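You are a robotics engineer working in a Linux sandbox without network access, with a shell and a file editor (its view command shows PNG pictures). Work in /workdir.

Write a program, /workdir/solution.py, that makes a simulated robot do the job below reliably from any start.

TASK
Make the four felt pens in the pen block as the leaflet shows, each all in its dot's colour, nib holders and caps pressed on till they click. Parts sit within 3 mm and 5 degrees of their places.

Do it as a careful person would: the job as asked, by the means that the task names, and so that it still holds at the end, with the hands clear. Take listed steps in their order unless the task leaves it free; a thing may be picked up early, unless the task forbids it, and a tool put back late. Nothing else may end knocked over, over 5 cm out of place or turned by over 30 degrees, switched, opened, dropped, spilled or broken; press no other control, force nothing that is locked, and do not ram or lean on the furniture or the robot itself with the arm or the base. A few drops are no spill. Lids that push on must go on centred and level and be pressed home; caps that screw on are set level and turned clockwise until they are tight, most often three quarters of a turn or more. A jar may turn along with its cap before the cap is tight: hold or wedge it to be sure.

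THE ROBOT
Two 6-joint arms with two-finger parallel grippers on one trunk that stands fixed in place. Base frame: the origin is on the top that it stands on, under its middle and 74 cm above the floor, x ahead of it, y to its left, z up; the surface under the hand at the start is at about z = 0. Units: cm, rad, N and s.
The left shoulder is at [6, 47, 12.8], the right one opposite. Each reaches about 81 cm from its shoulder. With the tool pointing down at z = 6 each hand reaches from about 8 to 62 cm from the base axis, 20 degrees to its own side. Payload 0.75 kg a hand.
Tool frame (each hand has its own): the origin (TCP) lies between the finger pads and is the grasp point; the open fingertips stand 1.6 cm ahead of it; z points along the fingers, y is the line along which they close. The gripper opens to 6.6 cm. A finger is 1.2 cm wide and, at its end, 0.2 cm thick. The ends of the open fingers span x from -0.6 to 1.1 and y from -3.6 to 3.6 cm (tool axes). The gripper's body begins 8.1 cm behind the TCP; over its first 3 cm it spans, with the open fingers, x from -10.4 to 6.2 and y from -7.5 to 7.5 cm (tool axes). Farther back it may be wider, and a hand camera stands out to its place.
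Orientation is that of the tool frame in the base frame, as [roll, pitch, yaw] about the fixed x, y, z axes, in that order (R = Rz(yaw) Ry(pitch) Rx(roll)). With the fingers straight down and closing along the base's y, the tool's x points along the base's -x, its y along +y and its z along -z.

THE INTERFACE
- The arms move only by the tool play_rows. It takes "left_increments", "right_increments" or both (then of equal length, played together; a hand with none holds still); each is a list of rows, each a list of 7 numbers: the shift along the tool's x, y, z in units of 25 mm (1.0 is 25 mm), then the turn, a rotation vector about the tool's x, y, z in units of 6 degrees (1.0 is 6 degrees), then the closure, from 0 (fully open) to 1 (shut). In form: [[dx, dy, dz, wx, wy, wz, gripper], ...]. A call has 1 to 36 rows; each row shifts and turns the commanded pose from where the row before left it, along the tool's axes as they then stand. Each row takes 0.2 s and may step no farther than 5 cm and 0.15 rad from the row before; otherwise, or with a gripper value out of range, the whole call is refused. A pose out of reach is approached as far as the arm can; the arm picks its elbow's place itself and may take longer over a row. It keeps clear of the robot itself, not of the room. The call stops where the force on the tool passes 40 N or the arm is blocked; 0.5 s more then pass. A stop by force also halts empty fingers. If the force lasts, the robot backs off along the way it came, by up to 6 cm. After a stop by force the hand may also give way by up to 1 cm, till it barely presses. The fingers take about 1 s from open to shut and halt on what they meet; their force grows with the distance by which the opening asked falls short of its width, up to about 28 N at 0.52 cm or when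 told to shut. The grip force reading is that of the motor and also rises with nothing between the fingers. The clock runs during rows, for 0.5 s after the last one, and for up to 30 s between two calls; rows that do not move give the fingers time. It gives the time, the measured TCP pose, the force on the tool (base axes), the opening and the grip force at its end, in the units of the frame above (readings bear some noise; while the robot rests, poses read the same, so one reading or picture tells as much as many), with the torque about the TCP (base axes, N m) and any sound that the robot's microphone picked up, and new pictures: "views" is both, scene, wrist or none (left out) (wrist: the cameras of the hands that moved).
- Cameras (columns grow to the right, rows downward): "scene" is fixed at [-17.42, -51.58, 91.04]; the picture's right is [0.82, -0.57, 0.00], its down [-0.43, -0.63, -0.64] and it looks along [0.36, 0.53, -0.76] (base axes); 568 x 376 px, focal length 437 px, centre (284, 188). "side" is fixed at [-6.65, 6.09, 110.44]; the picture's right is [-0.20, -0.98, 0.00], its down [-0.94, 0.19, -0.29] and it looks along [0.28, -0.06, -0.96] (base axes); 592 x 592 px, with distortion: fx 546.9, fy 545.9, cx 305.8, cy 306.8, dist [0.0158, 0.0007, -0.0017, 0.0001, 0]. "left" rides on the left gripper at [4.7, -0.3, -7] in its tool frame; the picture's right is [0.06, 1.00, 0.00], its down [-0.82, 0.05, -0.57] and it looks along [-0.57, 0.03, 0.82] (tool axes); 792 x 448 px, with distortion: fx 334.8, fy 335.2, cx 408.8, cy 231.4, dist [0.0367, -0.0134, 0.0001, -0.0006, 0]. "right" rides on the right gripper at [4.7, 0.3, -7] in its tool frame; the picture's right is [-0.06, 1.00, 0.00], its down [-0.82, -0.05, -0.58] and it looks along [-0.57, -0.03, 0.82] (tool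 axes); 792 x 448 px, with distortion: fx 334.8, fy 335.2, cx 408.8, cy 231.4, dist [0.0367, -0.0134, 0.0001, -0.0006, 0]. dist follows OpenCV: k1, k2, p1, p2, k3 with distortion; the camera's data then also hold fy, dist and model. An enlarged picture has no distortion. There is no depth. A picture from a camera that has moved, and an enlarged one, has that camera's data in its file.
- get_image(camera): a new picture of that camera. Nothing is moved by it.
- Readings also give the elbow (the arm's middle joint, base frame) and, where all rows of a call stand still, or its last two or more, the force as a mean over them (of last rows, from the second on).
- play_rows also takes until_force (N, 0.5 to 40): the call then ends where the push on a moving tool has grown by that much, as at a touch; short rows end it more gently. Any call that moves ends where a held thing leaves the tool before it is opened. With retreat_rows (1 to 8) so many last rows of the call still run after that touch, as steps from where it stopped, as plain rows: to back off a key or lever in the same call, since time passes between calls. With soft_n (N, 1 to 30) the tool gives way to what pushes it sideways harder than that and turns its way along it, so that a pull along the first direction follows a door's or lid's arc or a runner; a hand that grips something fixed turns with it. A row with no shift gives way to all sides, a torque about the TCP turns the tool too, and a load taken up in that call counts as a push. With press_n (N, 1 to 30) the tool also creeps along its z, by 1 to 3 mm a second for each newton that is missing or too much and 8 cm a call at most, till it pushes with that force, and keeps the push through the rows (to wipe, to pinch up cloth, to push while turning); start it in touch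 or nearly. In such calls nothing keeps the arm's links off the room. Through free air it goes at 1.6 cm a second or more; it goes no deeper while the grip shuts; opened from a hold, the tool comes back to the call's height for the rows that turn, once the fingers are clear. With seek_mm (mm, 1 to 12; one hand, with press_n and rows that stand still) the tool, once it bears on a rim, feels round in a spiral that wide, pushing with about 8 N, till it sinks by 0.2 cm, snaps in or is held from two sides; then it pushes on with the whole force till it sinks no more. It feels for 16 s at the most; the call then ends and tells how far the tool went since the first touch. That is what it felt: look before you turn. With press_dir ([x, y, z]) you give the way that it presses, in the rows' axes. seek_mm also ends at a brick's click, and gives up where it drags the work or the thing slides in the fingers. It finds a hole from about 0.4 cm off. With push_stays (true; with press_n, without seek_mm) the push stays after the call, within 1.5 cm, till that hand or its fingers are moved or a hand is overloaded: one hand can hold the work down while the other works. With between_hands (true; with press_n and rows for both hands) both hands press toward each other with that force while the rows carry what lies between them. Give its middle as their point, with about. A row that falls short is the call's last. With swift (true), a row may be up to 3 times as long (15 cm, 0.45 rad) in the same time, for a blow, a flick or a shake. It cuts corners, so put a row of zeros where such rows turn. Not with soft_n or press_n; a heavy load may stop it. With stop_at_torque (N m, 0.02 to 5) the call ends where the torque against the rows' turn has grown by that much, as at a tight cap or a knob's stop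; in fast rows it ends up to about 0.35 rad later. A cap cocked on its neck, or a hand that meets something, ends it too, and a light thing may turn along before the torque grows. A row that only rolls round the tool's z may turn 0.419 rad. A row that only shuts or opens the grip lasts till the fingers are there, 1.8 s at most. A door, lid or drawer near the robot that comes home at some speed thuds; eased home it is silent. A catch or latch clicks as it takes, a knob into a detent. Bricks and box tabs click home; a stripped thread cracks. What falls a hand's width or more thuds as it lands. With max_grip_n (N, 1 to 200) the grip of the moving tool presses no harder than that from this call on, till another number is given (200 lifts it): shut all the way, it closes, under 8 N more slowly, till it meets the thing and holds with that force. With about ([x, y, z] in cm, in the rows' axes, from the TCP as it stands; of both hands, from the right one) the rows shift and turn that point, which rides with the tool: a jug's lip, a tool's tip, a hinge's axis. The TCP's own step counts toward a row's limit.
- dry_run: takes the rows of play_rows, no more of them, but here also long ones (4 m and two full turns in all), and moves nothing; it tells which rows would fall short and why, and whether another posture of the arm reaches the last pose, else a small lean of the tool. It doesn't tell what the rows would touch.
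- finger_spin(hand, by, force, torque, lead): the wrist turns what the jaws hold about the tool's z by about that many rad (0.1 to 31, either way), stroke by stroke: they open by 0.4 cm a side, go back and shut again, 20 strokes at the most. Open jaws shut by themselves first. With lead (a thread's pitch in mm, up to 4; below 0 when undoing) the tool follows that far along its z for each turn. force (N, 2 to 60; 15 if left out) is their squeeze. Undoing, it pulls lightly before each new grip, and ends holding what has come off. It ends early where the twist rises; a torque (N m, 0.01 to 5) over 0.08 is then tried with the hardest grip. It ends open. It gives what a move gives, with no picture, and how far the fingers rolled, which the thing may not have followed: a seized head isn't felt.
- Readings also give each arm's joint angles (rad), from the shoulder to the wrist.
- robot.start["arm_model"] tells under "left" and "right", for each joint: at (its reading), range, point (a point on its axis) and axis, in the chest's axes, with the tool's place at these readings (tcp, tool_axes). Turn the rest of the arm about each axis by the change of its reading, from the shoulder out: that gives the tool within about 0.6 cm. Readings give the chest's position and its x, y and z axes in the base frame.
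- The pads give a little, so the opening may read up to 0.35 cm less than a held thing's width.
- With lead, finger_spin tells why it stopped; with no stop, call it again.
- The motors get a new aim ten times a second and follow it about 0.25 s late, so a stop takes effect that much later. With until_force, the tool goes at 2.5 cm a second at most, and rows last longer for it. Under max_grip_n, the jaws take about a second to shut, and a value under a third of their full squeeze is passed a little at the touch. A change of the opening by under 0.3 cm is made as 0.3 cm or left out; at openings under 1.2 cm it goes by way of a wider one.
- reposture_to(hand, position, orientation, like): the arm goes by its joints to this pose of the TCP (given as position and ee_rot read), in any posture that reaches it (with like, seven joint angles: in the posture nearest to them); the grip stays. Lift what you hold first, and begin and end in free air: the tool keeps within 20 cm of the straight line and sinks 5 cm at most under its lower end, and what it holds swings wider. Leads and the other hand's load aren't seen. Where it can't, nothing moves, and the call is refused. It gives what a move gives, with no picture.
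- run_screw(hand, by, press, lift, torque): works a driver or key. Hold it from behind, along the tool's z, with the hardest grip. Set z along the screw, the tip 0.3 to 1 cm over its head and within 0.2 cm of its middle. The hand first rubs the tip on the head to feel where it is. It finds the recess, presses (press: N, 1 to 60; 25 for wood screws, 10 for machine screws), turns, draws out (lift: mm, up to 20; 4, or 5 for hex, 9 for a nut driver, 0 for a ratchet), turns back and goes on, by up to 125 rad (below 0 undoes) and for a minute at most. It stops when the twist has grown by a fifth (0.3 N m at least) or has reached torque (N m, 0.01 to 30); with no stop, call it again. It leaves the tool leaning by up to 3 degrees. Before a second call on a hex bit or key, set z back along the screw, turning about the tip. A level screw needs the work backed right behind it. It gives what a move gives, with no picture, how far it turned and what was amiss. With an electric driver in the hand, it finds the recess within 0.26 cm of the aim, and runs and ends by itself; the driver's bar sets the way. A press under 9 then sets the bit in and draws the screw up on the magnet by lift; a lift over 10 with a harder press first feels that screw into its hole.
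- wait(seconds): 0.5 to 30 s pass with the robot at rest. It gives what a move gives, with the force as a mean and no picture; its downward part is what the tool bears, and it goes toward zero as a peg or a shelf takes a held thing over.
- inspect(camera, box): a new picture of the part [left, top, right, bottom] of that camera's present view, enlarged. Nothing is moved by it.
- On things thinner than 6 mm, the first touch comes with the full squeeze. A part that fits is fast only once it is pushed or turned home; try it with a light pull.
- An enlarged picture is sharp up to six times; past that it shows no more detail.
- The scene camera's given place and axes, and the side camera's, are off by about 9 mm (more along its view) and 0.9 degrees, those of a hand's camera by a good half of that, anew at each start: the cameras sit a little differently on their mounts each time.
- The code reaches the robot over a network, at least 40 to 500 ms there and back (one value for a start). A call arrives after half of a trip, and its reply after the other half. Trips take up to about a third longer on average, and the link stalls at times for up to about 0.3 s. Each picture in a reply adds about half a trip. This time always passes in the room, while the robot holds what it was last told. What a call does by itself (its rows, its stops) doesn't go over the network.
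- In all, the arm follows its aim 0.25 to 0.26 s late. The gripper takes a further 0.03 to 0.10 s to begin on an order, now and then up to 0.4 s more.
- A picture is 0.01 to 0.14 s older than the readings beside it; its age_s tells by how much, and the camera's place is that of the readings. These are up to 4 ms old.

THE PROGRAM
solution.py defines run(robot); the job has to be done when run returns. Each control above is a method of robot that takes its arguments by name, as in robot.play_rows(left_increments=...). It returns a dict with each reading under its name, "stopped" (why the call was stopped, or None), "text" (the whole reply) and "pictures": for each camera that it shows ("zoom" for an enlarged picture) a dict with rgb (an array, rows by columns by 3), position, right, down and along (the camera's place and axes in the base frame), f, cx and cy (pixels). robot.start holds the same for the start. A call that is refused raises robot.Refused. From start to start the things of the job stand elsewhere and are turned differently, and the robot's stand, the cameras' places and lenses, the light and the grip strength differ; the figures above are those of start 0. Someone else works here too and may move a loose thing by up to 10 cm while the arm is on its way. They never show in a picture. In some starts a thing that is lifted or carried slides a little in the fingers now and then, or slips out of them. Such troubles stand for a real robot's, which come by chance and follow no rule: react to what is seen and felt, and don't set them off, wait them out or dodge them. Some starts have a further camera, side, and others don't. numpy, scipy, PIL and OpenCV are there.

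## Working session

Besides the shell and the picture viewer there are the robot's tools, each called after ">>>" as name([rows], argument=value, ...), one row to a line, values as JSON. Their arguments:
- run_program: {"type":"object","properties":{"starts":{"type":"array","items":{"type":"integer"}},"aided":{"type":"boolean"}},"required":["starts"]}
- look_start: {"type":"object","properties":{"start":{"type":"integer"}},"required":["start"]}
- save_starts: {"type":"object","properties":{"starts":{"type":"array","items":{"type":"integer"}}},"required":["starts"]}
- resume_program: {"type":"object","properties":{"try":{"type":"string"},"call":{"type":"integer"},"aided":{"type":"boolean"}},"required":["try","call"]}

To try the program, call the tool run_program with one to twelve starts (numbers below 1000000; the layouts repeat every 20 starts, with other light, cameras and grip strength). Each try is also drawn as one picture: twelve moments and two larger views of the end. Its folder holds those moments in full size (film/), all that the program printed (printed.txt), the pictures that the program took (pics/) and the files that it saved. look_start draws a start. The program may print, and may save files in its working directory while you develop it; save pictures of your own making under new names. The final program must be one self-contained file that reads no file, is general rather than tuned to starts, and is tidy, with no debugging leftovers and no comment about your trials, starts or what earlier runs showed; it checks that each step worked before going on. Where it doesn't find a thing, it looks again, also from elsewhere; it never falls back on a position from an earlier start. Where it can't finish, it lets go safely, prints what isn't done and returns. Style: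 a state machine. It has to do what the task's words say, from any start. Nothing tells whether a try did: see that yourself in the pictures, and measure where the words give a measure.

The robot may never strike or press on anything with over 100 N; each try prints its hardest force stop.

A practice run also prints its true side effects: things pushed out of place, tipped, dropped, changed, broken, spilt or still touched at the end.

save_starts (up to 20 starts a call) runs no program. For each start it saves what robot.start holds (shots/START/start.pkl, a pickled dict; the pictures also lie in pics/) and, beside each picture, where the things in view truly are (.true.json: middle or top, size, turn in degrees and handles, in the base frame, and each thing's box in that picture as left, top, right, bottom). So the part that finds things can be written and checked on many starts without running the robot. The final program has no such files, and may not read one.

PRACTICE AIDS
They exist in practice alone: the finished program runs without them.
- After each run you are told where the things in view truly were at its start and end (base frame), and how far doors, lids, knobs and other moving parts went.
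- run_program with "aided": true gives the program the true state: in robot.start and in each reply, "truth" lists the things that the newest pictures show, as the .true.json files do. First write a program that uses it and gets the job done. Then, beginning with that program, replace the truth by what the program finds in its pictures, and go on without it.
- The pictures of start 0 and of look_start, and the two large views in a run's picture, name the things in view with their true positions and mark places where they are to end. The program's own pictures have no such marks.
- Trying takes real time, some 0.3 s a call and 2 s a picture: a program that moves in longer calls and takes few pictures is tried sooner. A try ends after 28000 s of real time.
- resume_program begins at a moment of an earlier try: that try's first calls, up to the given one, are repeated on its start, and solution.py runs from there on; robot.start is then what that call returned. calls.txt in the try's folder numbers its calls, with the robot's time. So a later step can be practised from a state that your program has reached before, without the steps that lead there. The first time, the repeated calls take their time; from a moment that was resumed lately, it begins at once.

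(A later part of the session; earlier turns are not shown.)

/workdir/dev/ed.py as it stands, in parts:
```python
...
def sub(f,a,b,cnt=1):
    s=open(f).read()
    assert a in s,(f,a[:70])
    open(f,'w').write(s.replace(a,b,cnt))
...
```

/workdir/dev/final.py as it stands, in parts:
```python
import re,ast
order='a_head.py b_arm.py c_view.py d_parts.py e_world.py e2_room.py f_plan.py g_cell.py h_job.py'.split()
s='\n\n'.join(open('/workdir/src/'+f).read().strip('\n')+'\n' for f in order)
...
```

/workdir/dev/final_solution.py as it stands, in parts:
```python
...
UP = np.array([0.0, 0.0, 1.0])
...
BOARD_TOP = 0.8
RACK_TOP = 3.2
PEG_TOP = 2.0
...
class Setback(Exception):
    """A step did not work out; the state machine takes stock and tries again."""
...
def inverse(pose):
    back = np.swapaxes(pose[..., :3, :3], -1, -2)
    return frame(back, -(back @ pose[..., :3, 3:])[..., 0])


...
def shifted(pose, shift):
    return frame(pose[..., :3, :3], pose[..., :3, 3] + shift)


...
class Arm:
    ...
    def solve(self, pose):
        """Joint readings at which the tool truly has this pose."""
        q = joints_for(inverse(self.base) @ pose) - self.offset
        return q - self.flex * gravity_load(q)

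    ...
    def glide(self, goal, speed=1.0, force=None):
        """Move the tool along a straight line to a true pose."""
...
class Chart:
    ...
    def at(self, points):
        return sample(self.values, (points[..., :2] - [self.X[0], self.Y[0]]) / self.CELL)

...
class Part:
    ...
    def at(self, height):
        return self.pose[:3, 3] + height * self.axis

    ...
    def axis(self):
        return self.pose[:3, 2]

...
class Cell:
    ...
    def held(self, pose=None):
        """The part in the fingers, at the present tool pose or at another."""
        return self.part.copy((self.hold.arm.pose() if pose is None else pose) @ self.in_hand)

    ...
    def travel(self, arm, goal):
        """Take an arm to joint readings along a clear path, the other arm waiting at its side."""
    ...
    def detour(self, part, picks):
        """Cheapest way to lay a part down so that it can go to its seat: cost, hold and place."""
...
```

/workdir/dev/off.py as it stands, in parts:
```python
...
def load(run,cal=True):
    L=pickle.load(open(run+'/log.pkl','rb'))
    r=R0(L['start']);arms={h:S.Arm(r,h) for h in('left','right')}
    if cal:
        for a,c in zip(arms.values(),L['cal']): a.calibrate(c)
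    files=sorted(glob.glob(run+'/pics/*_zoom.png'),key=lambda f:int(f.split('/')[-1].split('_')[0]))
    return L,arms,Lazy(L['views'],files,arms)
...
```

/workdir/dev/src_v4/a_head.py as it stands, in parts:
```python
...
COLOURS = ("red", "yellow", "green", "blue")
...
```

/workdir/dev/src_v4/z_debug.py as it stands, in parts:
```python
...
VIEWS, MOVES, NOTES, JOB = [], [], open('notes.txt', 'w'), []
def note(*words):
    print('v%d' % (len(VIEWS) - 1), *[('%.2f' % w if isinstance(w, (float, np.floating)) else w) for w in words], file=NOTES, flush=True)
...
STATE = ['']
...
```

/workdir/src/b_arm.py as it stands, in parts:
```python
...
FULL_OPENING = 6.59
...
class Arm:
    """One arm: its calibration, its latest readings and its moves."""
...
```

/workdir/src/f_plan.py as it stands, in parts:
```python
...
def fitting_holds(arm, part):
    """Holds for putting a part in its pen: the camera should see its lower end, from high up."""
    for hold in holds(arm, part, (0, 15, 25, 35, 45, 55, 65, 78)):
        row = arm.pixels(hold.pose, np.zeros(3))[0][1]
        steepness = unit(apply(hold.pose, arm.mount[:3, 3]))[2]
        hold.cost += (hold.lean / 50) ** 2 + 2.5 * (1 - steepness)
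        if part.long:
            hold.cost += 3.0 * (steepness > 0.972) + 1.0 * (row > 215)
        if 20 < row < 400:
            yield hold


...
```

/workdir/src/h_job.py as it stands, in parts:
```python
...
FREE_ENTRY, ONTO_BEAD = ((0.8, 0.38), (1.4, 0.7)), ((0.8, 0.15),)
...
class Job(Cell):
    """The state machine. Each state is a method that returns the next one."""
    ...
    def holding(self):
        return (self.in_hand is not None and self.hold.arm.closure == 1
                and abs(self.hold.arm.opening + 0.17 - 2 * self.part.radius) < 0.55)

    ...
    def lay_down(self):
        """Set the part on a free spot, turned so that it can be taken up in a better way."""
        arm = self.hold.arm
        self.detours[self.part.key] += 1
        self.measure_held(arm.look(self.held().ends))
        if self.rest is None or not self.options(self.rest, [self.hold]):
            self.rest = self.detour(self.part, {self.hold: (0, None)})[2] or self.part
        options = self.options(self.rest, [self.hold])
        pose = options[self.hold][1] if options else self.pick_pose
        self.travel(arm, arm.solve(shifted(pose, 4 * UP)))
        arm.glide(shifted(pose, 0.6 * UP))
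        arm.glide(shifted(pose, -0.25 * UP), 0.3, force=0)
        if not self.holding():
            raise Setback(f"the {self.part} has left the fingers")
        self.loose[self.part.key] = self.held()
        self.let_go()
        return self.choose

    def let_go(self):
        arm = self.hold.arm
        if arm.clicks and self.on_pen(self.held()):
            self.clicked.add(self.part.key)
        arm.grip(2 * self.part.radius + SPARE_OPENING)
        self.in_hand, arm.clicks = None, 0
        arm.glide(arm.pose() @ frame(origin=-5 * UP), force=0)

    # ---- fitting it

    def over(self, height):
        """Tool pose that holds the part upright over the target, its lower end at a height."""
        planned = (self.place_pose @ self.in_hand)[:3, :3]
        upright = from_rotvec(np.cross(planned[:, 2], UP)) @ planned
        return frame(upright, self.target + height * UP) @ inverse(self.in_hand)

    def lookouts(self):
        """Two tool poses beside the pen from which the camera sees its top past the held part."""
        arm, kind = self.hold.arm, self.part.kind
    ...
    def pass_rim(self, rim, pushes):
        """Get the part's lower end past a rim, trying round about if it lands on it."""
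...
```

```bash
cd /workdir; cat src/d_parts.py
```

```text
# ---------------------------------------------------------------- parts

# Each part as stacked frusta from its lower end: bottom, top, both radii, coloured or white.
SHAPES = {
    "barrel": np.array([[0, 8.1, 1, 1, 1], [8.1, 8.9, 0.826, 0.826, 1]]),
    "core": np.array([[0, 9.72, 0.6, 0.6, 1], [9.72, 9.8, 0.6, 0.52, 1]]),
    "holder": np.array([[0, 1.58, 1, 1, 1], [1.58, 2.47, 0.822, 0.822, 1],
                        [2.47, 3.58, 0.822, 0.423, 1], [3.58, 3.95, 0.292, 0.292, 1],
                        [3.95, 4.48, 0.292, 0.08, 1]]),
    "cap": np.array([[0, 3.775, 1.05, 1.035, 1], [3.775, 3.92, 0.965, 0.965, 0],
                     [3.92, 4.025, 0.965, 0.86, 0]])}
BORE = (8.9, 0.70)
SUNK = BLOCK_TOP + 0.2


class Part:
    """A pen part; its pose has the origin at the lower end and z along the axis."""

    def __init__(self, kind, colour, pose):
        self.kind, self.colour, self.pose = kind, colour, pose
        self.shape = SHAPES[kind]
        self.height, self.radius = self.shape[-1, 1], self.shape[0, 2]
        self.key, self.long = (kind, colour), kind in LONG

    def __str__(self):
        return f"{self.colour} {self.kind}"

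    def copy(self, pose=None):
        return Part(self.kind, self.colour, self.pose if pose is None else pose)

    def flipped(self):
        """The part end for end, with its coloured length in the same place."""
        coloured = self.shape[self.shape[:, 4] > 0, 1].max()
        return self.copy(self.pose @ frame(turn(0, np.pi), coloured * UP))

    def at(self, height):
        return self.pose[:3, 3] + height * self.axis

    @property
    def axis(self):
        return self.pose[:3, 2]

    @property
    def middle(self):
        return self.at(self.height / 2)

    @property
    def ends(self):
        return np.array([self.at(0), self.at(self.height)])

    @property
    def standing(self):
        return abs(self.axis[2]) > 0.85

    def distance(self, points):
        return Rod(self.at(0), self.axis, self.height, self.radius).distance(points)

    def spheres(self):
        """The part as spheres in its own frame."""
        heights = np.linspace(0.4, self.height - 0.4, int(self.height / 0.7))
        return np.array([[0, 0, height, self.radius] for height in heights])

    def hits(self, eye, points):
        """Where rays from the eye meet the part (1 is at the points), and if they meet colour."""
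        start = apply(inverse(self.pose), eye)
        rays = ((points - eye) @ self.pose[:3, :3])[:, None]
        bottom, top, below, above, coloured = self.shape.T
        taper = (above - below) / (top - bottom)
        rise = np.where(np.abs(rays[..., 2]) < 1e-9, 1e-9, rays[..., 2])
        entry, leave = (bottom - start[2]) / rise, (top - start[2]) / rise
        radius, growth = below + taper * (start[2] - bottom), taper * rise
        a = (rays[..., :2] ** 2).sum(-1) - growth**2
        b = rays[..., :2] @ start[:2] - radius * growth
        nearest = np.clip(-b / a, np.minimum(entry, leave), np.maximum(entry, leave))
        t = np.array([entry, leave, nearest])
        inside = (a * t**2 + 2 * b * t + start[:2] @ start[:2] < radius**2) & (t > 0)
        depth = np.where(inside, t, np.inf).min(0)
        return depth.min(1), np.isfinite(depth.min(1)) & (coloured[depth.argmin(1)] > 0)

    def lines(self, eye, spacing):
        """Points on all rings and side lines, and directions across them as seen from the eye."""
        x, y, z = apply(inverse(self.pose), eye)
        points, tangents = [], []
        rings = {*map(tuple, self.shape[:, [0, 2]]), *map(tuple, self.shape[:, [1, 3]])}
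        for height, radius in sorted(rings) + [BORE] * (self.kind == "barrel"):
            ring = circle(int(6.3 * radius / spacing) + 3)
            points.append(radius * ring + height * UP)
            tangents.append(np.cross(UP, ring))
        for bottom, top, below, above, _ in self.shape:
            cosine = (below + (above - below) * (z - bottom) / (top - bottom)) / np.hypot(x, y)
            for side in (1, -1) if abs(cosine) < 1 else ():
                ray = turn(2, np.arctan2(y, x) + side * np.arccos(cosine))[:, 0]
                a, b = below * ray + bottom * UP, above * ray + top * UP
                line = np.linspace(a, b, int((top - bottom) / spacing) + 2)[1:-1]
                points.append(line)
                tangents.append(np.tile(b - a, (len(line), 1)))
        points = apply(self.pose, np.vstack(points))
        return points, unit(np.cross(np.vstack(tangents) @ self.pose[:3, :3].T, points - eye))

    def visible_lines(self, eye, others, spacing=0.15):
        """The lines that neither the part itself nor others hide."""
        points, normals = self.lines(eye, spacing)
        own = np.maximum(*(self.hits(eye, points + side * 0.008 * normals)[0] for side in (1, -1)))
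        keep = own > 1 - 0.05 / length(points - eye)
        for other in others:
            keep &= other.hits(eye, points)[0] > 1 - 0.15 / length(points - eye)
        return points[keep], normals[keep]

    def outline(self, view, others=(), spacing=0.15):
        """Points on the coloured region's visible border, bar thin rims, and outward directions."""
        eye, thin = view.eye, min(2.5 / view.scale(self.middle), 0.2)
        points, normals = self.lines(eye, spacing)
        before, behind = (self.hits(eye, points + side * 0.008 * normals)[1] for side in (1, -1))
        normals[before] *= -1
        keep = (before != behind) & self.hits(eye, points - thin * normals)[1]
        points, normals = points[keep], normals[keep]
        for other in others:
            depth, coloured = other.hits(eye, points + 0.05 * normals)
            keep = (depth > 1) & ~(coloured & (other.colour == self.colour))
            points, normals = points[keep], normals[keep]
        return points, normals


def neighbours(part, others):
    return [other for other in others
            if other.key != part.key and length(other.middle - part.middle) < 20]


def trace(part, view, reach, others, floor):
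    """Outline points of a part, their outward directions, the edge's offset in cm and its merit."""
    points, normals = part.outline(view, others)
    keep = view.shows(points) & (points[:, 2] > floor)
    points, normals = points[keep], normals[keep]
    if len(points) < 8:
        return None
    pixels = view.project(points)
    outward = (view.project(points + 0.01 * normals) - pixels) / 0.01
    scale = view.scale(part.middle)
    offsets, merit = view.edges(pixels, unit(outward), max(reach * scale, 1.5), part.colour,
                                0.28 * scale)
    return points, normals, offsets / length(outward), merit


def agreement(part, views, others, floor):
    """Share of a part's outline that the views bear out; each view may be off by a small shift."""
    borne, total = 0.0, 1e-9
    for view in views:
        traced = trace(part, view, 0.5, others, floor)
        if traced:
            _, normals, offsets, merit = traced
            scale = view.scale(part.middle)
            slack, sharp = 0.06 + 0.5 / scale, merit > 0.1
            shift, _ = robust_solve(normals, offsets, sharp / len(sharp), 0.04 * np.eye(3), slack)
            borne += scale**2 * np.sum(sharp & (np.abs(offsets - normals @ shift) < slack))
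            total += scale**2 * len(sharp)
    return borne / total


def refine(part, views, doubt, others=(), reach=0.5, floor=-1.0, pivot=None):
    """Fit a part's pose to its outlines, and give their agreement.

    doubt holds the expected errors of its present pose: three shifts of the pivot (a height
    on the part) and two turns, in the part's own axes.
    """
    others = neighbours(part, others)
    pivot = part.height / 2 if pivot is None else pivot
    turned = np.kron(np.eye(2), part.pose[:3, :3])
    prior = turned @ np.diag(1 / np.r_[doubt, 1e-3] ** 2) @ turned.T
    moved = np.zeros(6)
    for reach in np.geomspace(reach, 0.15, 4):
        design, misfit, weight = [], [], []
        for view in views:
            traced = trace(part, view, reach, others, floor)
            if traced:
                points, normals, offsets, merit = traced
                design.append(np.c_[normals, np.cross(points - part.at(pivot), normals)])
                misfit.append(offsets)
                noise = 0.01 + 0.4 / view.scale(part.middle)
                weight.append(np.clip(merit * 4 - 0.3, 0, 1) * 0.06 / noise**2)
        if not design:
            return 0.0
        step, _ = robust_solve(np.vstack(design), np.hstack(misfit), np.hstack(weight), prior,
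                               reach / 3, -prior @ moved)
        moved += step
        rotation = from_rotvec(step[3:]) @ part.pose[:3, :3]
        part.pose = frame(rotation, part.at(pivot) + step[:3] - pivot * rotation[:, 2])
    return agreement(part, views, others, floor)


def line_strength(view, gradients, points, normals, moves):
    """How clearly a view has edges along some lines, summed, for each of many small moves."""
    x, y = unit(view.project(points + 0.01 * normals) - view.project(points)).T
    products = sample(gradients, view.project(apply(moves, points)))
    across, along = (np.sqrt(np.maximum((products * np.stack(weights, 1)).sum(-1), 0))
                     for weights in ((x * x, x * y, y * y), (y * y, -x * y, x * x)))
    edge = np.maximum(across - along, 0)
    return (edge / (edge + 0.3)).sum(-1)


def sharpen(part, views, doubt, pivot, others=(), floor=-1.0, held=False):
    """Fit a part to close views by all its lines, creases too, in an annealed random search.

    doubt is as for refine. A held part is given in the tool frame. Returns the mean strength
    of the lines and the number of points on them.
    """
    random = np.random.default_rng(0)
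    others, doubt = neighbours(part, others), np.array(doubt)
    anchor, back = part.pose @ frame(origin=pivot * UP), frame(origin=-pivot * UP)

    def moves(values):
        return frame(turn(0, values[..., 3]) @ turn(1, values[..., 4]), values[..., :3])

    best = np.zeros((1, 5))
    for spread in (0.3, 0.15, 0.08, 0.04, 0.02, 0.01):
        sights, designs = [], []
        for view in views:
            start = (view.tool if held else frame()) @ anchor @ moves(best[0])
            points, normals = part.copy(start @ back).visible_lines(view.eye, others)
            keep = (points[:, 2] > floor) & (view.covers(points) if held else view.shows(points))
            if keep.sum() > 8:
                sights.append((view, start, points[keep], normals[keep]))
                local, across = apply(inverse(start), points[keep]), normals[keep] @ start[:3, :3]
                designs.append(np.c_[across, np.cross(local, across)[:, :2]])
        if not sights:
            return 0.0, 0
        design = np.vstack(designs)
        information = design.T @ design / len(design) / spread**2 + np.diag(1 / (1.5 * doubt) ** 2)
        noise = random.multivariate_normal(np.zeros(5), np.linalg.inv(information), 700)
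        tries = np.vstack([best, best[random.integers(len(best), size=700)] + noise])
        strength = sum(line_strength(
            view, view.gradients(0.22 * spread * view.scale(start[:3, 3])), points, normals,
            start @ inverse(moves(best[0])) @ moves(tries) @ inverse(start))
            for view, start, points, normals in sights) / len(design)
        order = np.argsort(0.004 * ((tries / doubt) ** 2).sum(1) - strength)
        best = tries[order[:12]]
    part.pose = anchor @ moves(best.mean(0)) @ back
    return strength[order[0]], len(design)


def stances(kind, colour, floor, headings=24):
    """Ways in which a part may rest on a floor, with its middle over the origin."""
    part = Part(kind, colour, None)
    yield part.copy(frame(origin=UP * (BOARD_TOP if part.long else floor)))
    dip = 0.19 if kind == "holder" else 0.0
    for heading in np.arange(headings) * 2 * np.pi / headings:
        rotation = turn(2, heading) @ turn(1, np.pi / 2 + dip)
        foot = -rotation[:, 2] * [1, 1, 0] * part.height / 2
        yield part.copy(frame(rotation, foot + (floor + part.radius + 1.5 * dip) * UP))


def contrast(view, part, shifts):
    """How well a part's outline divides its colour from the rest, for shifts in pixels."""
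    points, normals = part.outline(view, spacing=0.35)
    keep = points[:, 2] > SUNK * (part.standing and part.long)
    inner, outer = (view.project(points[keep] + side * 0.16 * normals[keep]) + shifts[:, None]
                    for side in (-1, 1))
    mask, clear = view.mask(part.colour), sample(view.clear, outer)
    gain = ((sample(mask, inner) - sample(mask, outer)) * clear).sum(1)
    return gain / np.maximum(clear.sum(1), max(0.75 * keep.sum(), 1))


def candidates(view, colour, kinds, known, floors):
    """The likeliest poses, standing and lying, for each new patch of a colour in a view.

    floors(view, pixel) gives the heights of the surfaces that a part seen there may rest on.
    """
    mask = np.uint8(view.mask(colour) * view.clear > 0.3)
    for part in known:
        if part.colour == colour and view.shows(part.ends).any():
            rims = np.vstack([end + (part.radius + 0.3) * circle(8) @ part.pose[:3, :3].T
                              for end in part.ends])
            cv2.fillConvexPoly(mask, cv2.convexHull(np.int32(view.project(rims))), 0)
    for middle, area, box in blobs(mask, 40):
        spot = view.ground(middle, 2.0)
        scale = view.scale(spot)
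        if area < 1.5 * scale**2 or length(spot - view.eye) > 65:
            continue
        shifts = np.stack(grid(*[np.arange(-half, half, 0.22 * scale) for half in box[2:] / 2]), 1)
        shifts = np.vstack([[0, 0], shifts[sample(mask, middle + shifts) > 0]])
        best = {}
        for part in itertools.chain(*[stances(kind, colour, floor)
                                      for kind in kinds for floor in floors(view, middle)]):
            anchor = part.height * (0.8 if part.standing and part.long else 0.5)
            height = part.at(anchor)[2]
            part.pose = shifted(part.pose, view.ground(middle, height) - part.at(anchor))
            scores = contrast(view, part, shifts)
            if scores.max() > best.get((part.kind, part.standing), (0.25,))[0]:
                spot = view.ground(middle + shifts[scores.argmax()], height)
                part.pose = shifted(part.pose, spot - part.at(anchor))
                best[part.kind, part.standing] = scores.max(), part
        yield from (part for _, part in best.values())


def wrong_way_round(cap, views):
    """Whether a cap's white end is at the other end than its pose has it.

    A view from one end shows the lid or the hollow; a view from the side shows the lid's rim.
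    """
    def paleness(view, spot):
        rgb = sample(view.rgb, view.project(spot))
        return rgb.min() * all(tint(rgb, colour) < 0.7 for colour in COLOURS)

    vote = 0.0
    for view in views:
        toward = unit(view.eye - cap.middle)
        facing, weight = toward @ cap.axis, view.scale(cap.middle) ** 2
        end = cap.at(3.85 if facing > 0 else 0)
        hollow = sample(view.mask(cap.colour), view.project(end)) > 0.5
        lid = paleness(view, end) > 50
        vote += (weight * view.shows(end) * np.sign(facing) * max(abs(facing) - 0.2, 0)
                 * (int(hollow) - int(lid)))
        rims = np.array([cap.at(-0.17), cap.at(3.95)]) + 0.7 * unit(toward - facing * cap.axis)
        if abs(facing) < 0.5 and view.shows(rims).all():
            vote += 0.3 * weight * np.tanh((paleness(view, rims[0]) - paleness(view, rims[1])) / 60)
    return vote > 0


def runs_on(part, views, others):
    """Whether a part's colour goes on past one of its ends, as it does on something longer."""
    beyond = np.array([part.at(-1.5), part.at(part.height + 1.5)])
    votes = np.zeros(2)
    for view in views:
        free = view.shows(beyond)
        for solid in [part] + neighbours(part, others):
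            free &= np.isinf(solid.hits(view.eye, beyond)[0])
        votes += free * (sample(view.mask(part.colour), view.project(beyond)) - 0.5)
    return votes.max() > 0


def confirm(part, views, others, floor):
    """Fit a candidate to all views that show its place; gives it and how well it agrees.

    A lying part is taken to rest on its floor, unless it fits clearly better off it.
    """
    views = [view for view in views
             if view.shows(part.middle) and length(part.middle - view.eye) < 60]
    doubt = (0.5, 0.5, 0.5, 0.02, 0.02) if part.standing else (0.12, 0.5, 0.5, 0.25, 0.04)
    score = refine(part, views, doubt, others, 0.6, floor)
    if part.kind == "cap" and wrong_way_round(part, views):
        part = part.flipped()
        score = refine(part, views, doubt, others)
    if not part.standing and 0.15 < score < 0.85:
        raised = part.copy()
        raised_score = refine(raised, views, (0.6, 0.5, 0.5, 0.25, 0.1), others, 0.6)
        if raised_score > score + 0.08:
            part, score = raised, raised_score
    return part, score * (len(views) > 1 and (part.long or not runs_on(part, views, others)))
```

```bash
cd /workdir; ls shots/18 shots/18/pics; python3 - <<'E'
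import json,glob
for f in sorted(glob.glob('/workdir/shots/18/pics/*.true.json'))[:4]:
    d=json.load(open(f))
    print(f, type(d))
    items = d if isinstance(d,list) else d.get('things',d)
    for t in (items if isinstance(items,list) else items.items()):
        s=str(t)
        if 'barrel' in s or 'core' in s or 'holder' in s or 'cap' in s: continue
        print('  ',s[:260])
E
cat src/e2_room.py src/e_world.py
```

```text
shots/18:
pics
start.pkl

shots/18/pics:
000_left.json
000_left.png
000_left.true.json
000_right.json
000_right.png
000_right.true.json
000_scene.json
000_scene.png
000_scene.true.json
000_side.json
000_side.png
000_side.true.json
/workdir/shots/18/pics/000_left.true.json <class 'dict'>
/workdir/shots/18/pics/000_right.true.json <class 'dict'>
/workdir/shots/18/pics/000_scene.true.json <class 'dict'>
/workdir/shots/18/pics/000_side.true.json <class 'dict'>


# ---------------------------------------------------------------- the room

def level_pose(place):
    return frame(turn(2, place[2]), [place[0], place[1], 0])


def border(half_x, half_y):
    """Points round a level rectangle."""
    x, y = grid(np.linspace(-half_x, half_x, 8), np.linspace(-half_y, half_y, 12))
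    return np.c_[x, y, 0 * x][(np.abs(x) == half_x) | (np.abs(y) == half_y)]


def table_chart(views):
    """Where the bare, greenish table top shows; each camera has its own colour cast."""
    def greenness(view):
        return cv2.GaussianBlur(-chroma(view.rgb)[0], (0, 0), 1.0)

    def bare(view):
        excess = greenness(view) - np.median(usual[view.arm])
        return (excess > -0.05) & (excess < 0.13) & (view.rgb[..., 0] < 242)

    usual = {}
    for view in views:
        values = greenness(view)[view.clear > 0]
        usual.setdefault(view.arm, []).append(np.percentile(values[values < 0.3], 72))
    return Chart(views, 0.0, bare, True)


class Room:
    """What stands on and round the table besides the parts."""

    LATTICE = np.stack(grid([-3.5, 3.5], [-7.5, -2.5, 2.5, 7.5], [0.0]), 1)

    def __init__(self, arms):
        self.fixed = [Box(frame(), [-50, -150, -9], [150, 150, 0]),
                      Rod([0, 0, 0], UP, 90, 4.0), Rod([0, 0, 0], UP, 12, 6.0)]
        for arm in arms:
            foot = arm.base[:3, 3] * [1, 1, 0]
            self.fixed += [Rod(foot, UP, 9.3, 12.3), Rod(foot, UP, 18.5, 7.0)]
        self.block = self.mat = self.rack = self.leaflet = self.walls = self.chart = None

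    def map(self, views):
        """Find rack, mat, leaflet and walls by the patches of table that they cover."""
        chart = self.chart = table_chart(views)
        x, y = self.block[:2]

        def board(side, before):
            place, score = chart.place(border(7.4, 11.4), border(5.8, 9.8), (x, y + side, 0),
                                       (17, 17, 0.75), 1)
            return place if score > 0.55 else before

        self.rack, self.mat = board(31, self.rack), board(-33, self.mat)
        if self.mat is not None:
            steep = [view for view in views if length(view.eye[:2] - self.mat[:2]) < view.eye[2]]
            pegs = Chart(steep, PEG_TOP, lambda view: woody(view.rgb), False)
            around = (self.LATTICE[:, None] + 1.1 * circle(6)).reshape(-1, 3)
            place, score = pegs.place(self.LATTICE, around, self.mat, (0.8, 0.8, 0.1), 0.2)
            self.mat = place if score > 0.15 else self.mat
        inner, outer = border(4, 20.2) + [4.8, 0, 0], border(5, 21.8) + [4.2, 0, 0]
        place, score = chart.place(outer[outer[:, 0] < 8], inner, (x + 19, y - 2, 0),
                                   (12, 16, 0.45), 1)
        self.leaflet = place if score > 0.55 else self.leaflet
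        bare = chart.values > 0.5
        far, side = bare.sum(0) * chart.CELL > 12, bare.sum(1) * chart.CELL > 12
        self.walls = chart.X[far].max(), chart.Y[side].min()

    def leaflet_solid(self):
        face = level_pose(self.leaflet) @ frame(turn(1, LEAFLET_LEAN))
        return Box(face, [-0.3, -21.3, -5], [17, 21.3, 31])

    def obstacles(self):
        """Solids for all of this; generous ones for what has not been found yet."""
        solids = list(self.fixed)
        y = -5.0 if self.block is None else self.block[1]
        if self.block is not None:
            block = level_pose(self.block[[0, 1, 3]])
            solids += [Box(block, [-3.9, -10.3, 0], [2.5, 10.3, BLOCK_TOP]),
                       Box(block, [-4.6, -10.8, 0], [4.0, 10.8, 0.9])]
        if self.rack is None:
            solids.append(Box(frame(), [14, y + 14, 0], [44, y + 55, 11]))
        else:
            solids.append(Box(level_pose(self.rack), [-6.6, -10.6, 0], [6.6, 10.6, RACK_TOP]))
        if self.mat is None:
            solids.append(Box(frame(), [8, y - 60, 0], [44, y + 20, 5]))
        else:
            mat = level_pose(self.mat)
            solids.append(Box(mat, [-7, -10.7, 0], [7, 10.7, BOARD_TOP]))
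            solids += [Rod(foot, UP, PEG_TOP, 0.6) for foot in apply(mat, self.LATTICE)]
        if self.leaflet is None:
            solids.append(Box(frame(turn(1, LEAFLET_LEAN), [41, 0, 0]), [0, -60, -9], [20, 50, 32]))
        else:
            solids.append(self.leaflet_solid())
        far, side = self.walls or (66, y - 66)
        return solids + [Box(frame(), [far - 1, -150, 0], [150, 150, 150]),
                         Box(frame(), [-50, -150, 0], [150, side + 1, 150])]

    def boards(self):
        """Pose, top and half sizes of each thing found that parts may stand in or lie on."""
        return [(level_pose(place), top, np.array(half)) for place, top, half in (
            (self.block[[0, 1, 3]], BLOCK_TOP, (3.9, 10.3)), (self.rack, RACK_TOP, (6.6, 10.6)),
            (self.mat, BOARD_TOP, (7, 11))) if place is not None]

    def sunk(self, part):
        """Height below which a part is hidden, if it stands in the rack or the block."""
        inside = self.rack is None or any(
            top > BOARD_TOP and (np.abs(apply(inverse(pose), part.middle)[:2]) < half + 1).all()
            for pose, top, half in self.boards())
        return SUNK if inside and part.standing and part.long else 0.0

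    def floors(self, view, pixel):
        """Heights on which a part seen at a pixel may rest; none on a dot or the leaflet."""
        dots = apply(block_pose(self.block), BLOCK_MARKS[:4])
        sight = np.linspace(view.eye, view.ground(pixel, 2.0), 30)
        if (length(dots - view.ground(pixel, BLOCK_TOP)).min() < 0.7 or self.leaflet is not None
                and self.leaflet_solid().distance(sight).min() < 0):
            return []
        for pose, top, half in self.boards():
            if (np.abs(apply(inverse(pose), view.ground(pixel, top + 1))[:2]) < half).all():
                return [top] if top == BOARD_TOP else [top, 0.0]
        return [0.0]


# ---------------------------------------------------------------- clearance and paths

def filled(low, high, radius=0.9):
    """Spheres (x, y, z, radius) that fill a box."""
    inset = 0.6 * radius
    axes = [np.linspace(a + inset, b - inset, int((b - a - 2 * inset) / (1.6 * radius)) + 2)
            for a, b in zip(low, high)]
    return np.pad(np.stack(grid(*axes), 1), ((0, 0), (0, 1)), constant_values=radius)


HAND_BODY = np.vstack([
    filled([-2.2, -7.6, -10.1], [1.9, 7.6, -7.4]),
    filled([-3.9, -2.6, -13.5], [3.0, 2.6, -8.9], 1.6),
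    filled([-11.5, -2.4, -14.0], [-6.2, 2.4, -10.1], 1.2),
    [[-5.2, 0, -12.4, 2.0], [5.1, 0, -8.25, 1.35], [3.0, 0, -8.6, 0.9]],
    [[0, 0, z, 3.6] for z in (-15.0, -17.5, -20.0)]])


def hand_spheres(opening, load=None):
    """The hand, and what it holds, as spheres in the tool frame."""
    spheres = [HAND_BODY] if load is None else [HAND_BODY, load]
    for z in (TIP, 1.1, 0.5, -0.3, -1.2, -2.3, -3.7, -5.3, -6.5):
        corners = finger_slice(z, opening)
        points = np.vstack([corners, (corners[:2] + corners[2:]) / 2])
        spheres += [np.c_[points * [1, side, 1], np.full(6, 0.04 * (TIP - z))] for side in (1, -1)]
    return np.vstack(spheres)


class Box:
    """A solid box; top is its height in its own frame."""

    def __init__(self, pose, low, high):
        self.top = high[2]
        self.pose = pose @ frame(origin=np.add(low, high) / 2)
        self.half = np.subtract(high, low) / 2

    def distance(self, points):
        beyond = np.abs((points - self.pose[:3, 3]) @ self.pose[:3, :3]) - self.half
        return length(np.maximum(beyond, 0)) + np.minimum(beyond.max(-1), 0)


class Rod:
    """A solid cylinder."""

    def __init__(self, foot, axis, height, radius):
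        self.foot, self.axis, self.height, self.radius = np.array(foot), axis, height, radius

    def distance(self, points):
        away = points - self.foot
        along = away @ self.axis
        across = np.sqrt(np.maximum((away * away).sum(-1) - along**2, 0)) - self.radius
        along = np.abs(along - self.height / 2) - self.height / 2
        return (np.hypot(np.maximum(along, 0), np.maximum(across, 0))
                + np.minimum(np.maximum(along, across), 0))


def flat(solid, height=BOARD_TOP):
    """Whether a solid is the table, or a board no higher than given that lies on it."""
    return isinstance(solid, Box) and solid.top <= height


def clearance(obstacles, poses, spheres, enough=6.0):
    """Smallest gap between the spheres and the obstacles, for each pose, up to a cap."""
    points = apply(poses, spheres[:, :3])
    gap = np.full(len(poses), enough)
    reach = (length(spheres[:, :3] - [0, 0, -8]) + spheres[:, 3]).max()
    middles = apply(poses, [0, 0, -8.0])
    for obstacle in obstacles:
        near = obstacle.distance(middles) - reach < gap
        if near.any():
            gap[near] = np.minimum(gap[near],
                                   (obstacle.distance(points[near]) - spheres[:, 3]).min(1))
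    return gap


def find_path(arm, goal, obstacles, spheres):
    """Corners of a clear path in joint space, as short and plain as possible."""
    ends = np.array([arm.q, goal])
    gaps = clearance(obstacles, arm.pose(ends), spheres)
    least_room = min(arm.room(ends).min(), 0) - 0.01

    def clear(corners, slope, slack):
        """The gap asked for grows with the distance from the ends, at the given slope."""
        path = polyline(corners, 0.025)
        needed = np.minimum((gaps + slope * np.abs(path[:, None] - ends).max(-1)).min(1), 3.0)
        return (arm.room(path).min() > least_room
                and (clearance(obstacles, arm.pose(path), spheres, 3.0) > needed - slack).all())

    def exits(q):
        """Ways into the open: upward, back along the fingers, and on to the folded arm."""
        pose = arm.pose(q)
        ways = [[q]] + [[q, arm.solve(shifted(pose, rise * UP))] for rise in (4, 8, 14)]
        back = shifted(pose, -4 * pose[:3, 2])
        ways += [[q, arm.solve(back), arm.solve(shifted(back, rise * UP))] for rise in (2, 8)]
        return ways + [way + [np.r_[way[-1][0], FOLDED, way[-1][3:]]] for way in ways]

    for demands in ((4.0, 0.15), (1.5, 0.4), (0.5, 0.8)):
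        first, last = ([way for way in exits(q) if clear(way, *demands)] for q in ends)
        pairs = sorted(itertools.product(first, last), key=lambda pair: length(
            np.diff(pair[0] + pair[1][::-1], axis=0) * [3, 3, 3, 1, 1, 0.5]).sum())
        for out, home in pairs:
            if clear([out[-1], home[-1]], *demands):
                return out[1:] + home[::-1]
    return None


def viewpoints(arm, target, distance, obstacles, spheres, rolls=(0, np.pi), gap=3.0, slope=0.17):
    """Reachable joint readings that show a point from a distance, and their lines of sight.

    The point lies at a slope above the camera's axis.
    """
    rotations = hand_rotation(*grid(np.arange(24) * np.pi / 12, np.radians([0, 15, 30, 45, 60]),
                                    rolls))
    sight = apply(arm.mount, distance * unit(np.array([0, -slope, 1])))
    poses = frame(rotations, target - rotations @ sight)
    q = arm.solve(poses)
    good = arm.room(q) > 0.03
    q, poses = q[good], poses[good]
    good = clearance(obstacles, poses, spheres, gap) >= gap
    return q[good], unit(target - apply(poses[good], arm.mount[:3, 3]))
```

```bash
cd /workdir/dev; cp -r ../src src_v5; cp final_solution.py final_v5.py; python3 - <<'E'
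from ed import *
sub('f_plan.py','''        if 20 < row < 400:
            yield hold''','''        if 20 < row < 400 and not (part.long and steepness > 0.995):
            yield hold''')
sub('h_job.py','''        if self.rest is None or not self.options(self.rest, [self.hold]):
            self.rest = self.detour(self.part, {self.hold: (0, None)})[2] or self.part
        options = self.options(self.rest, [self.hold])
        pose = options[self.hold][1] if options else self.pick_pose
        self.travel(arm, arm.solve(shifted(pose, 4 * UP)))
        arm.glide(shifted(pose, 0.6 * UP))
        arm.glide(shifted(pose, -0.25 * UP), 0.3, force=0)
        if not self.holding():
            raise Setback(f"the {self.part} has left the fingers")
        self.loose[self.part.key] = self.held()
        self.let_go()
        return self.choose
''','''        if self.rest is None or not self.options(self.rest, [self.hold]):
            self.rest = self.detour(self.part, {self.hold: (0, None)})[2]
        if self.rest is None:
            return self.put_back
        pose = self.options(self.rest, [self.hold])[self.hold][1]
        self.travel(arm, arm.solve(shifted(pose, 4 * UP)))
        return self.leave(pose)

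    def put_back(self):
        """Return the part to where it was taken from, feeling for its hole or peg if it stood."""
        arm, part = self.hold.arm, self.part
        self.travel(arm, arm.solve(shifted(self.pick_pose, 4 * UP)))
        self.place_pose, self.target = self.pick_pose, part.at(0)
        rim = (RACK_TOP if part.long else PEG_TOP) - BOARD_TOP
        if part.axis[2] < 0.95 or abs(self.target[2] - BOARD_TOP) > 0.5:
            return self.leave(part.pose @ inverse(self.in_hand))
        if not self.pass_rim(rim, FREE_ENTRY):
            raise Setback(f"the {part} does not go back")
        return self.leave(self.over(0))

    def leave(self, pose):
        """Ease the part down till it rests, with the tool at a pose, and let go of it."""
        arm = self.hold.arm
        arm.glide(shifted(pose, 0.6 * UP), force=0)
        arm.glide(shifted(pose, -0.25 * UP), 0.3, force=0)
        if not self.holding():
            raise Setback(f"the {self.part} has left the fingers")
        self.loose[self.part.key] = self.held()
        self.let_go()
        return self.choose
''')
E
grep -n "lay_down" ../src/*; cat mk.sh; cat ed.py; cat final.py
```

```text
../src/h_job.py:242:        return self.lay_down if self.rest else self.align
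../src/h_job.py:282:    def lay_down(self):
../src/h_job.py:393:            return self.lay_down
../src/h_job.py:529:            return self.lay_down if self.rest or self.retries > 1 else self.align
../src/h_job.py:548:        steps = [self.lay_down, self.set_down] if self.carrying() else []
../src/z_debug.py:35:        if name in ('pick', 'survey', 'lay_down', 'recover', 'inspect', 'finish'): note('==', name, self.part if name not in ('choose', 'survey') else '', 'cpu %.0f' % time.process_time(),
../src/z_debug.py:39:for _n in ('prepare', 'calibrate', 'survey', 'choose', 'pick', 'align', 'insert', 'inspect', 'press', 'lower', 'check', 'lay_down', 'recover', 'finish'):
#!/bin/bash
cd /workdir/src && cat "$@" > ../solution.py && python3 -m py_compile ../solution.py && wc -l ../solution.py
import os;os.chdir('/workdir/src')
def sub(f,a,b,cnt=1):
    s=open(f).read()
    assert a in s,(f,a[:70])
    open(f,'w').write(s.replace(a,b,cnt))
def between(f,a,b,new):
    s=open(f).read();i=s.index(a);j=s.index(b,i) if b else len(s)
    open(f,'w').write(s[:i]+new+s[j:])
import re,ast
order='a_head.py b_arm.py c_view.py d_parts.py e_world.py e2_room.py f_plan.py g_cell.py h_job.py'.split()
s='\n\n'.join(open('/workdir/src/'+f).read().strip('\n')+'\n' for f in order)
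s=re.sub(r'(?m)^ *note\(.*\n','',s)
s=re.sub(r'(?m)^ *above = self.tip\(\).*\n','',s)
s=s[:s.index('def run(robot):')]+'def run(robot):\n    Job(robot).run()\n'
s=re.sub(r'\n{4,}','\n\n\n',s)
ast.parse(s)
open('/workdir/dev/final_solution.py','w').write(s)
for i,l in enumerate(s.splitlines(),1):
    if len(l)>100 or l!=l.rstrip(): print(i,len(l),l)
t=ast.parse(s)
defs=[n.name for n in ast.walk(t) if isinstance(n,(ast.FunctionDef,ast.ClassDef))]+[x.id for n in t.body if isinstance(n,ast.Assign) for tg in n.targets for x in ast.walk(tg) if isinstance(x,ast.Name)]
defs+=[x.attr for x in ast.walk(t) if isinstance(x,ast.Attribute) and isinstance(x.ctx,ast.Store)]
loads={x.id for x in ast.walk(t) if isinstance(x,ast.Name) and isinstance(x.ctx,ast.Load)}|{x.attr for x in ast.walk(t) if isinstance(x,ast.Attribute) and isinstance(x.ctx,ast.Load)}
print('unused',sorted({d for d in defs if d not in loads and not d.startswith('__')}))
for f in ast.walk(t):
    if isinstance(f,ast.FunctionDef):
        st={x.id for x in ast.walk(f) if isinstance(x,ast.Name) and isinstance(x.ctx,ast.Store)}|{a.arg for a in f.args.args}
        ld={x.id for x in ast.walk(f) if isinstance(x,ast.Name) and isinstance(x.ctx,ast.Load)}
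        if st-ld-{'_','self'}: print(f.name,st-ld-{'_','self'})
print(len(s.splitlines()),'lines')
```

```bash
cd /workdir/dev; python3 - <<'E'
from ed import *
sub('h_job.py','arm.glide(shifted(pose, 0.6 * UP), force=0)','arm.glide(shifted(pose, 0.6 * UP))')
sub('h_job.py','steps = [self.lay_down, self.set_down]','steps = [self.lay_down, self.put_back, self.set_down]')
sub('z_debug.py',"'survey', 'lay_down', 'recover', 'inspect', 'finish')","'survey', 'lay_down', 'put_back', 'recover', 'inspect', 'finish')")
sub('z_debug.py',"'check', 'lay_down', 'recover', 'finish')","'check', 'lay_down', 'put_back', 'recover', 'finish')")
E
cat > ../src/y_fault.py <<'E'


# ---- fault injection (practice only)
FAULTS = {}
def _plan(job):
    if 'made' in FAULTS: return
    rng = np.random.default_rng(int(abs(job.arms['left'].robot.start['pictures']['left']['rgb'].astype(int).sum())) % 100000)
    FAULTS['made'] = 1
    for kind in FAULT_KINDS:
        FAULTS[kind, COLOURS[rng.integers(4)]] = [FAULT_MODE, rng.uniform(0.05, 1.0), 2]
    note('FAULTS', FAULTS)
_send3 = Arm.send
def _faulty(self, aims):
    job = JOB[0] if JOB else None
    if job: _plan(job)
    f = job and job.part and FAULTS.get(job.part.key)
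    if f and f[0] == 'drop' and job.in_hand is not None and STATE[0] in ('align', 'lay_down') and len(aims) > 5:
        del FAULTS[job.part.key]
        _send3(self, aims[:max(1, int(f[1] * len(aims)))])
        note('DROP', job.held().middle)
        self.closure = 1 - (2 * job.part.radius + 0.5) / FULL_OPENING
        _send3(self, [self.aim])
        self.closure = 1.0
        _send3(self, [self.aim] * 3)
        raise Setback('injected drop')
    _send3(self, aims)
Arm.send = _faulty
_insert = Job.insert
def _insert2(self):
    f = FAULTS.get(self.part.key)
    if f and f[0] == 'back' and f[2] > 0:
        f[2] -= 1
        raise Setback('injected refusal')
    return _insert(self)
Job.insert = _insert2
_detour = Job.detour
def _detour2(self, part, picks):
    f = FAULTS.get(part.key)
    if f and f[0] == 'back' and self.in_hand is not None: return np.inf, None, None
    return _detour(self, part, picks)
Job.detour = _detour2
E
cat > bf.sh <<'E'
#!/bin/bash
# bf.sh mode kinds
printf "FAULT_MODE, FAULT_KINDS = '%s', '%s'.split(',')\n" $1 $2 > /workdir/src/y_cfg.py
/workdir/dev/mk.sh a_head.py b_arm.py c_view.py d_parts.py e_world.py e2_room.py f_plan.py g_cell.py h_job.py z_debug.py y_fault.py y_cfg.py
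E
chmod +x bf.sh; ./bf.sh back barrel,core,holder,cap
```

```text
2228 ../solution.py
```

>>> run_program(starts=[58,51])

```text
start 58: the program ran to its end; ended at 1153 s after 659 calls; force stops 0; side effects: none; picture: runs/023_start58/film.png
truly, at the start (base frame, cm): red pen barrel middle [37.1, 27.0, 5.3], turned -62.0 degrees; red ink core middle [28.5, 28.1, 5.7], turned -62.0 degrees; yellow pen barrel middle [32.4, 35.8, 5.3], turned -62.0 degrees; yellow ink core middle [33.2, 19.3, 5.7], turned -62.0 degrees; green pen barrel middle [39.4, 22.6, 5.3], turned -62.0 degrees; green ink core middle [26.2, 32.5, 5.7], turned -62.0 degrees; blue pen barrel middle [34.7, 31.4, 5.3], turned -62.0 degrees; blue ink core middle [30.9, 23.7, 5.7], turned -62.0 degrees; red nib holder middle [45.5, -48.2, 0.8], turned -23.0 degrees; red jumbo cap middle [27.0, -54.8, 1.1], turned 115.0 degrees; yellow nib holder middle [29.1, -35.8, 3.1], turned -88.0 degrees; yellow jumbo cap middle [38.5, -41.7, 1.8], turned -51.0 degrees; green nib holder middle [33.1, -38.6, 1.6], turned -29.0 degrees; green jumbo cap middle [34.7, -33.0, 1.8], turned -56.0 degrees; blue nib holder middle [42.5, -21.0, 0.9], turned 146.0 degrees; blue jumbo cap middle [54.0, -31.3, 1.1], turned -150.0 degrees
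truly, at the end (base frame, cm): red pen barrel middle [32.4, 1.7, 5.5], turned 45.0 degrees; red ink core middle [32.5, 1.8, 6.3], turned 52.0 degrees; yellow pen barrel middle [32.4, -3.1, 5.5], turned 33.0 degrees; yellow ink core middle [32.5, -3.0, 6.3], turned -72.0 degrees; green pen barrel middle [32.4, -7.8, 5.5], turned -81.0 degrees; green ink core middle [32.5, -7.8, 6.3], turned 40.0 degrees; blue pen barrel middle [32.5, -12.7, 5.5], turned 16.0 degrees; blue ink core middle [32.4, -12.7, 6.3], turned 1.0 degrees; red nib holder middle [32.4, 1.7, 11.3], turned -24.0 degrees; red jumbo cap middle [32.4, 1.8, 12.6], turned 97.0 degrees; yellow nib holder middle [32.4, -3.1, 11.3], turned 142.0 degrees; yellow jumbo cap middle [32.4, -3.1, 12.6], turned -75.0 degrees; green nib holder middle [32.4, -7.8, 11.3], turned -76.0 degrees; green jumbo cap middle [32.4, -7.8, 12.6], turned -76.0 degrees; blue nib holder middle [32.5, -12.7, 11.2], turned -59.0 degrees; blue jumbo cap middle [32.5, -12.7, 12.6], turned -58.0 degrees
Setback: injected refusal.
Setback: injected refusal.
Setback: injected refusal.
Setback: injected refusal.
Setback: injected refusal.
Setback: injected refusal.
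Setback: injected refusal.
Setback: injected refusal.
All four pens are made.

start 51: the program ran to its end; ended at 1195 s after 703 calls; force stops 0; side effects: none; picture: runs/023_start51/film.png
truly, at the start (base frame, cm): red pen barrel middle [29.4, 25.0, 5.3], turned -92.0 degrees; red ink core middle [22.6, 30.3, 5.7], turned -92.0 degrees; yellow pen barrel middle [29.8, 35.0, 5.3], turned -92.0 degrees; yellow ink core middle [22.2, 20.3, 5.7], turned -92.0 degrees; green pen barrel middle [29.2, 20.1, 5.3], turned -92.0 degrees; green ink core middle [22.8, 35.3, 5.7], turned -92.0 degrees; blue pen barrel middle [29.6, 30.0, 5.3], turned -92.0 degrees; blue ink core middle [22.4, 25.3, 5.7], turned -92.0 degrees; red nib holder middle [38.6, -38.6, 0.8], turned -2.0 degrees; red jumbo cap middle [43.7, -28.7, 1.1], turned -175.0 degrees; yellow nib holder middle [27.5, -41.1, 1.6], turned 37.0 degrees; yellow jumbo cap middle [23.2, -32.7, 1.8], turned 37.0 degrees; green nib holder middle [22.2, -42.0, 1.6], turned -54.0 degrees; green jumbo cap middle [30.5, -35.5, 2.8], turned -90.0 degrees; blue nib holder middle [33.7, -53.3, 0.9], turned -23.0 degrees; blue jumbo cap middle [15.1, -20.2, 1.1], turned 164.0 degrees
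truly, at the end (base frame, cm): red pen barrel middle [27.4, 1.7, 5.5], turned -1.0 degrees; red ink core middle [27.4, 1.7, 6.3], turned -46.0 degrees; yellow pen barrel middle [27.4, -3.0, 5.5], turned -66.0 degrees; yellow ink core middle [27.4, -3.0, 6.3], turned -37.0 degrees; green pen barrel middle [27.4, -7.8, 5.5], turned -15.0 degrees; green ink core middle [27.4, -7.8, 6.3], turned -23.0 degrees; blue pen barrel middle [27.4, -12.7, 5.5], turned 76.0 degrees; blue ink core middle [27.4, -12.6, 6.3], turned -38.0 degrees; red nib holder middle [27.4, 1.7, 11.3], turned -23.0 degrees; red jumbo cap middle [27.4, 1.7, 12.6], turned -144.0 degrees; yellow nib holder middle [27.4, -3.1, 11.3], turned -15.0 degrees; yellow jumbo cap middle [27.4, -3.1, 12.6], turned -105.0 degrees; green nib holder middle [27.4, -7.8, 11.2], turned -75.0 degrees; green jumbo cap middle [27.4, -7.9, 12.6], turned 169.0 degrees; blue nib holder middle [27.4, -12.7, 11.3], turned -13.0 degrees; blue jumbo cap middle [27.4, -12.7, 12.6], turned -84.0 degrees
Setback: injected refusal.
Setback: injected refusal.
Setback: injected refusal.
Setback: injected refusal.
Setback: injected refusal.
Setback: injected refusal.
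Setback: injected refusal.
Setback: injected refusal.
Setback: the red cap is not where it was.
All four pens are made.
```

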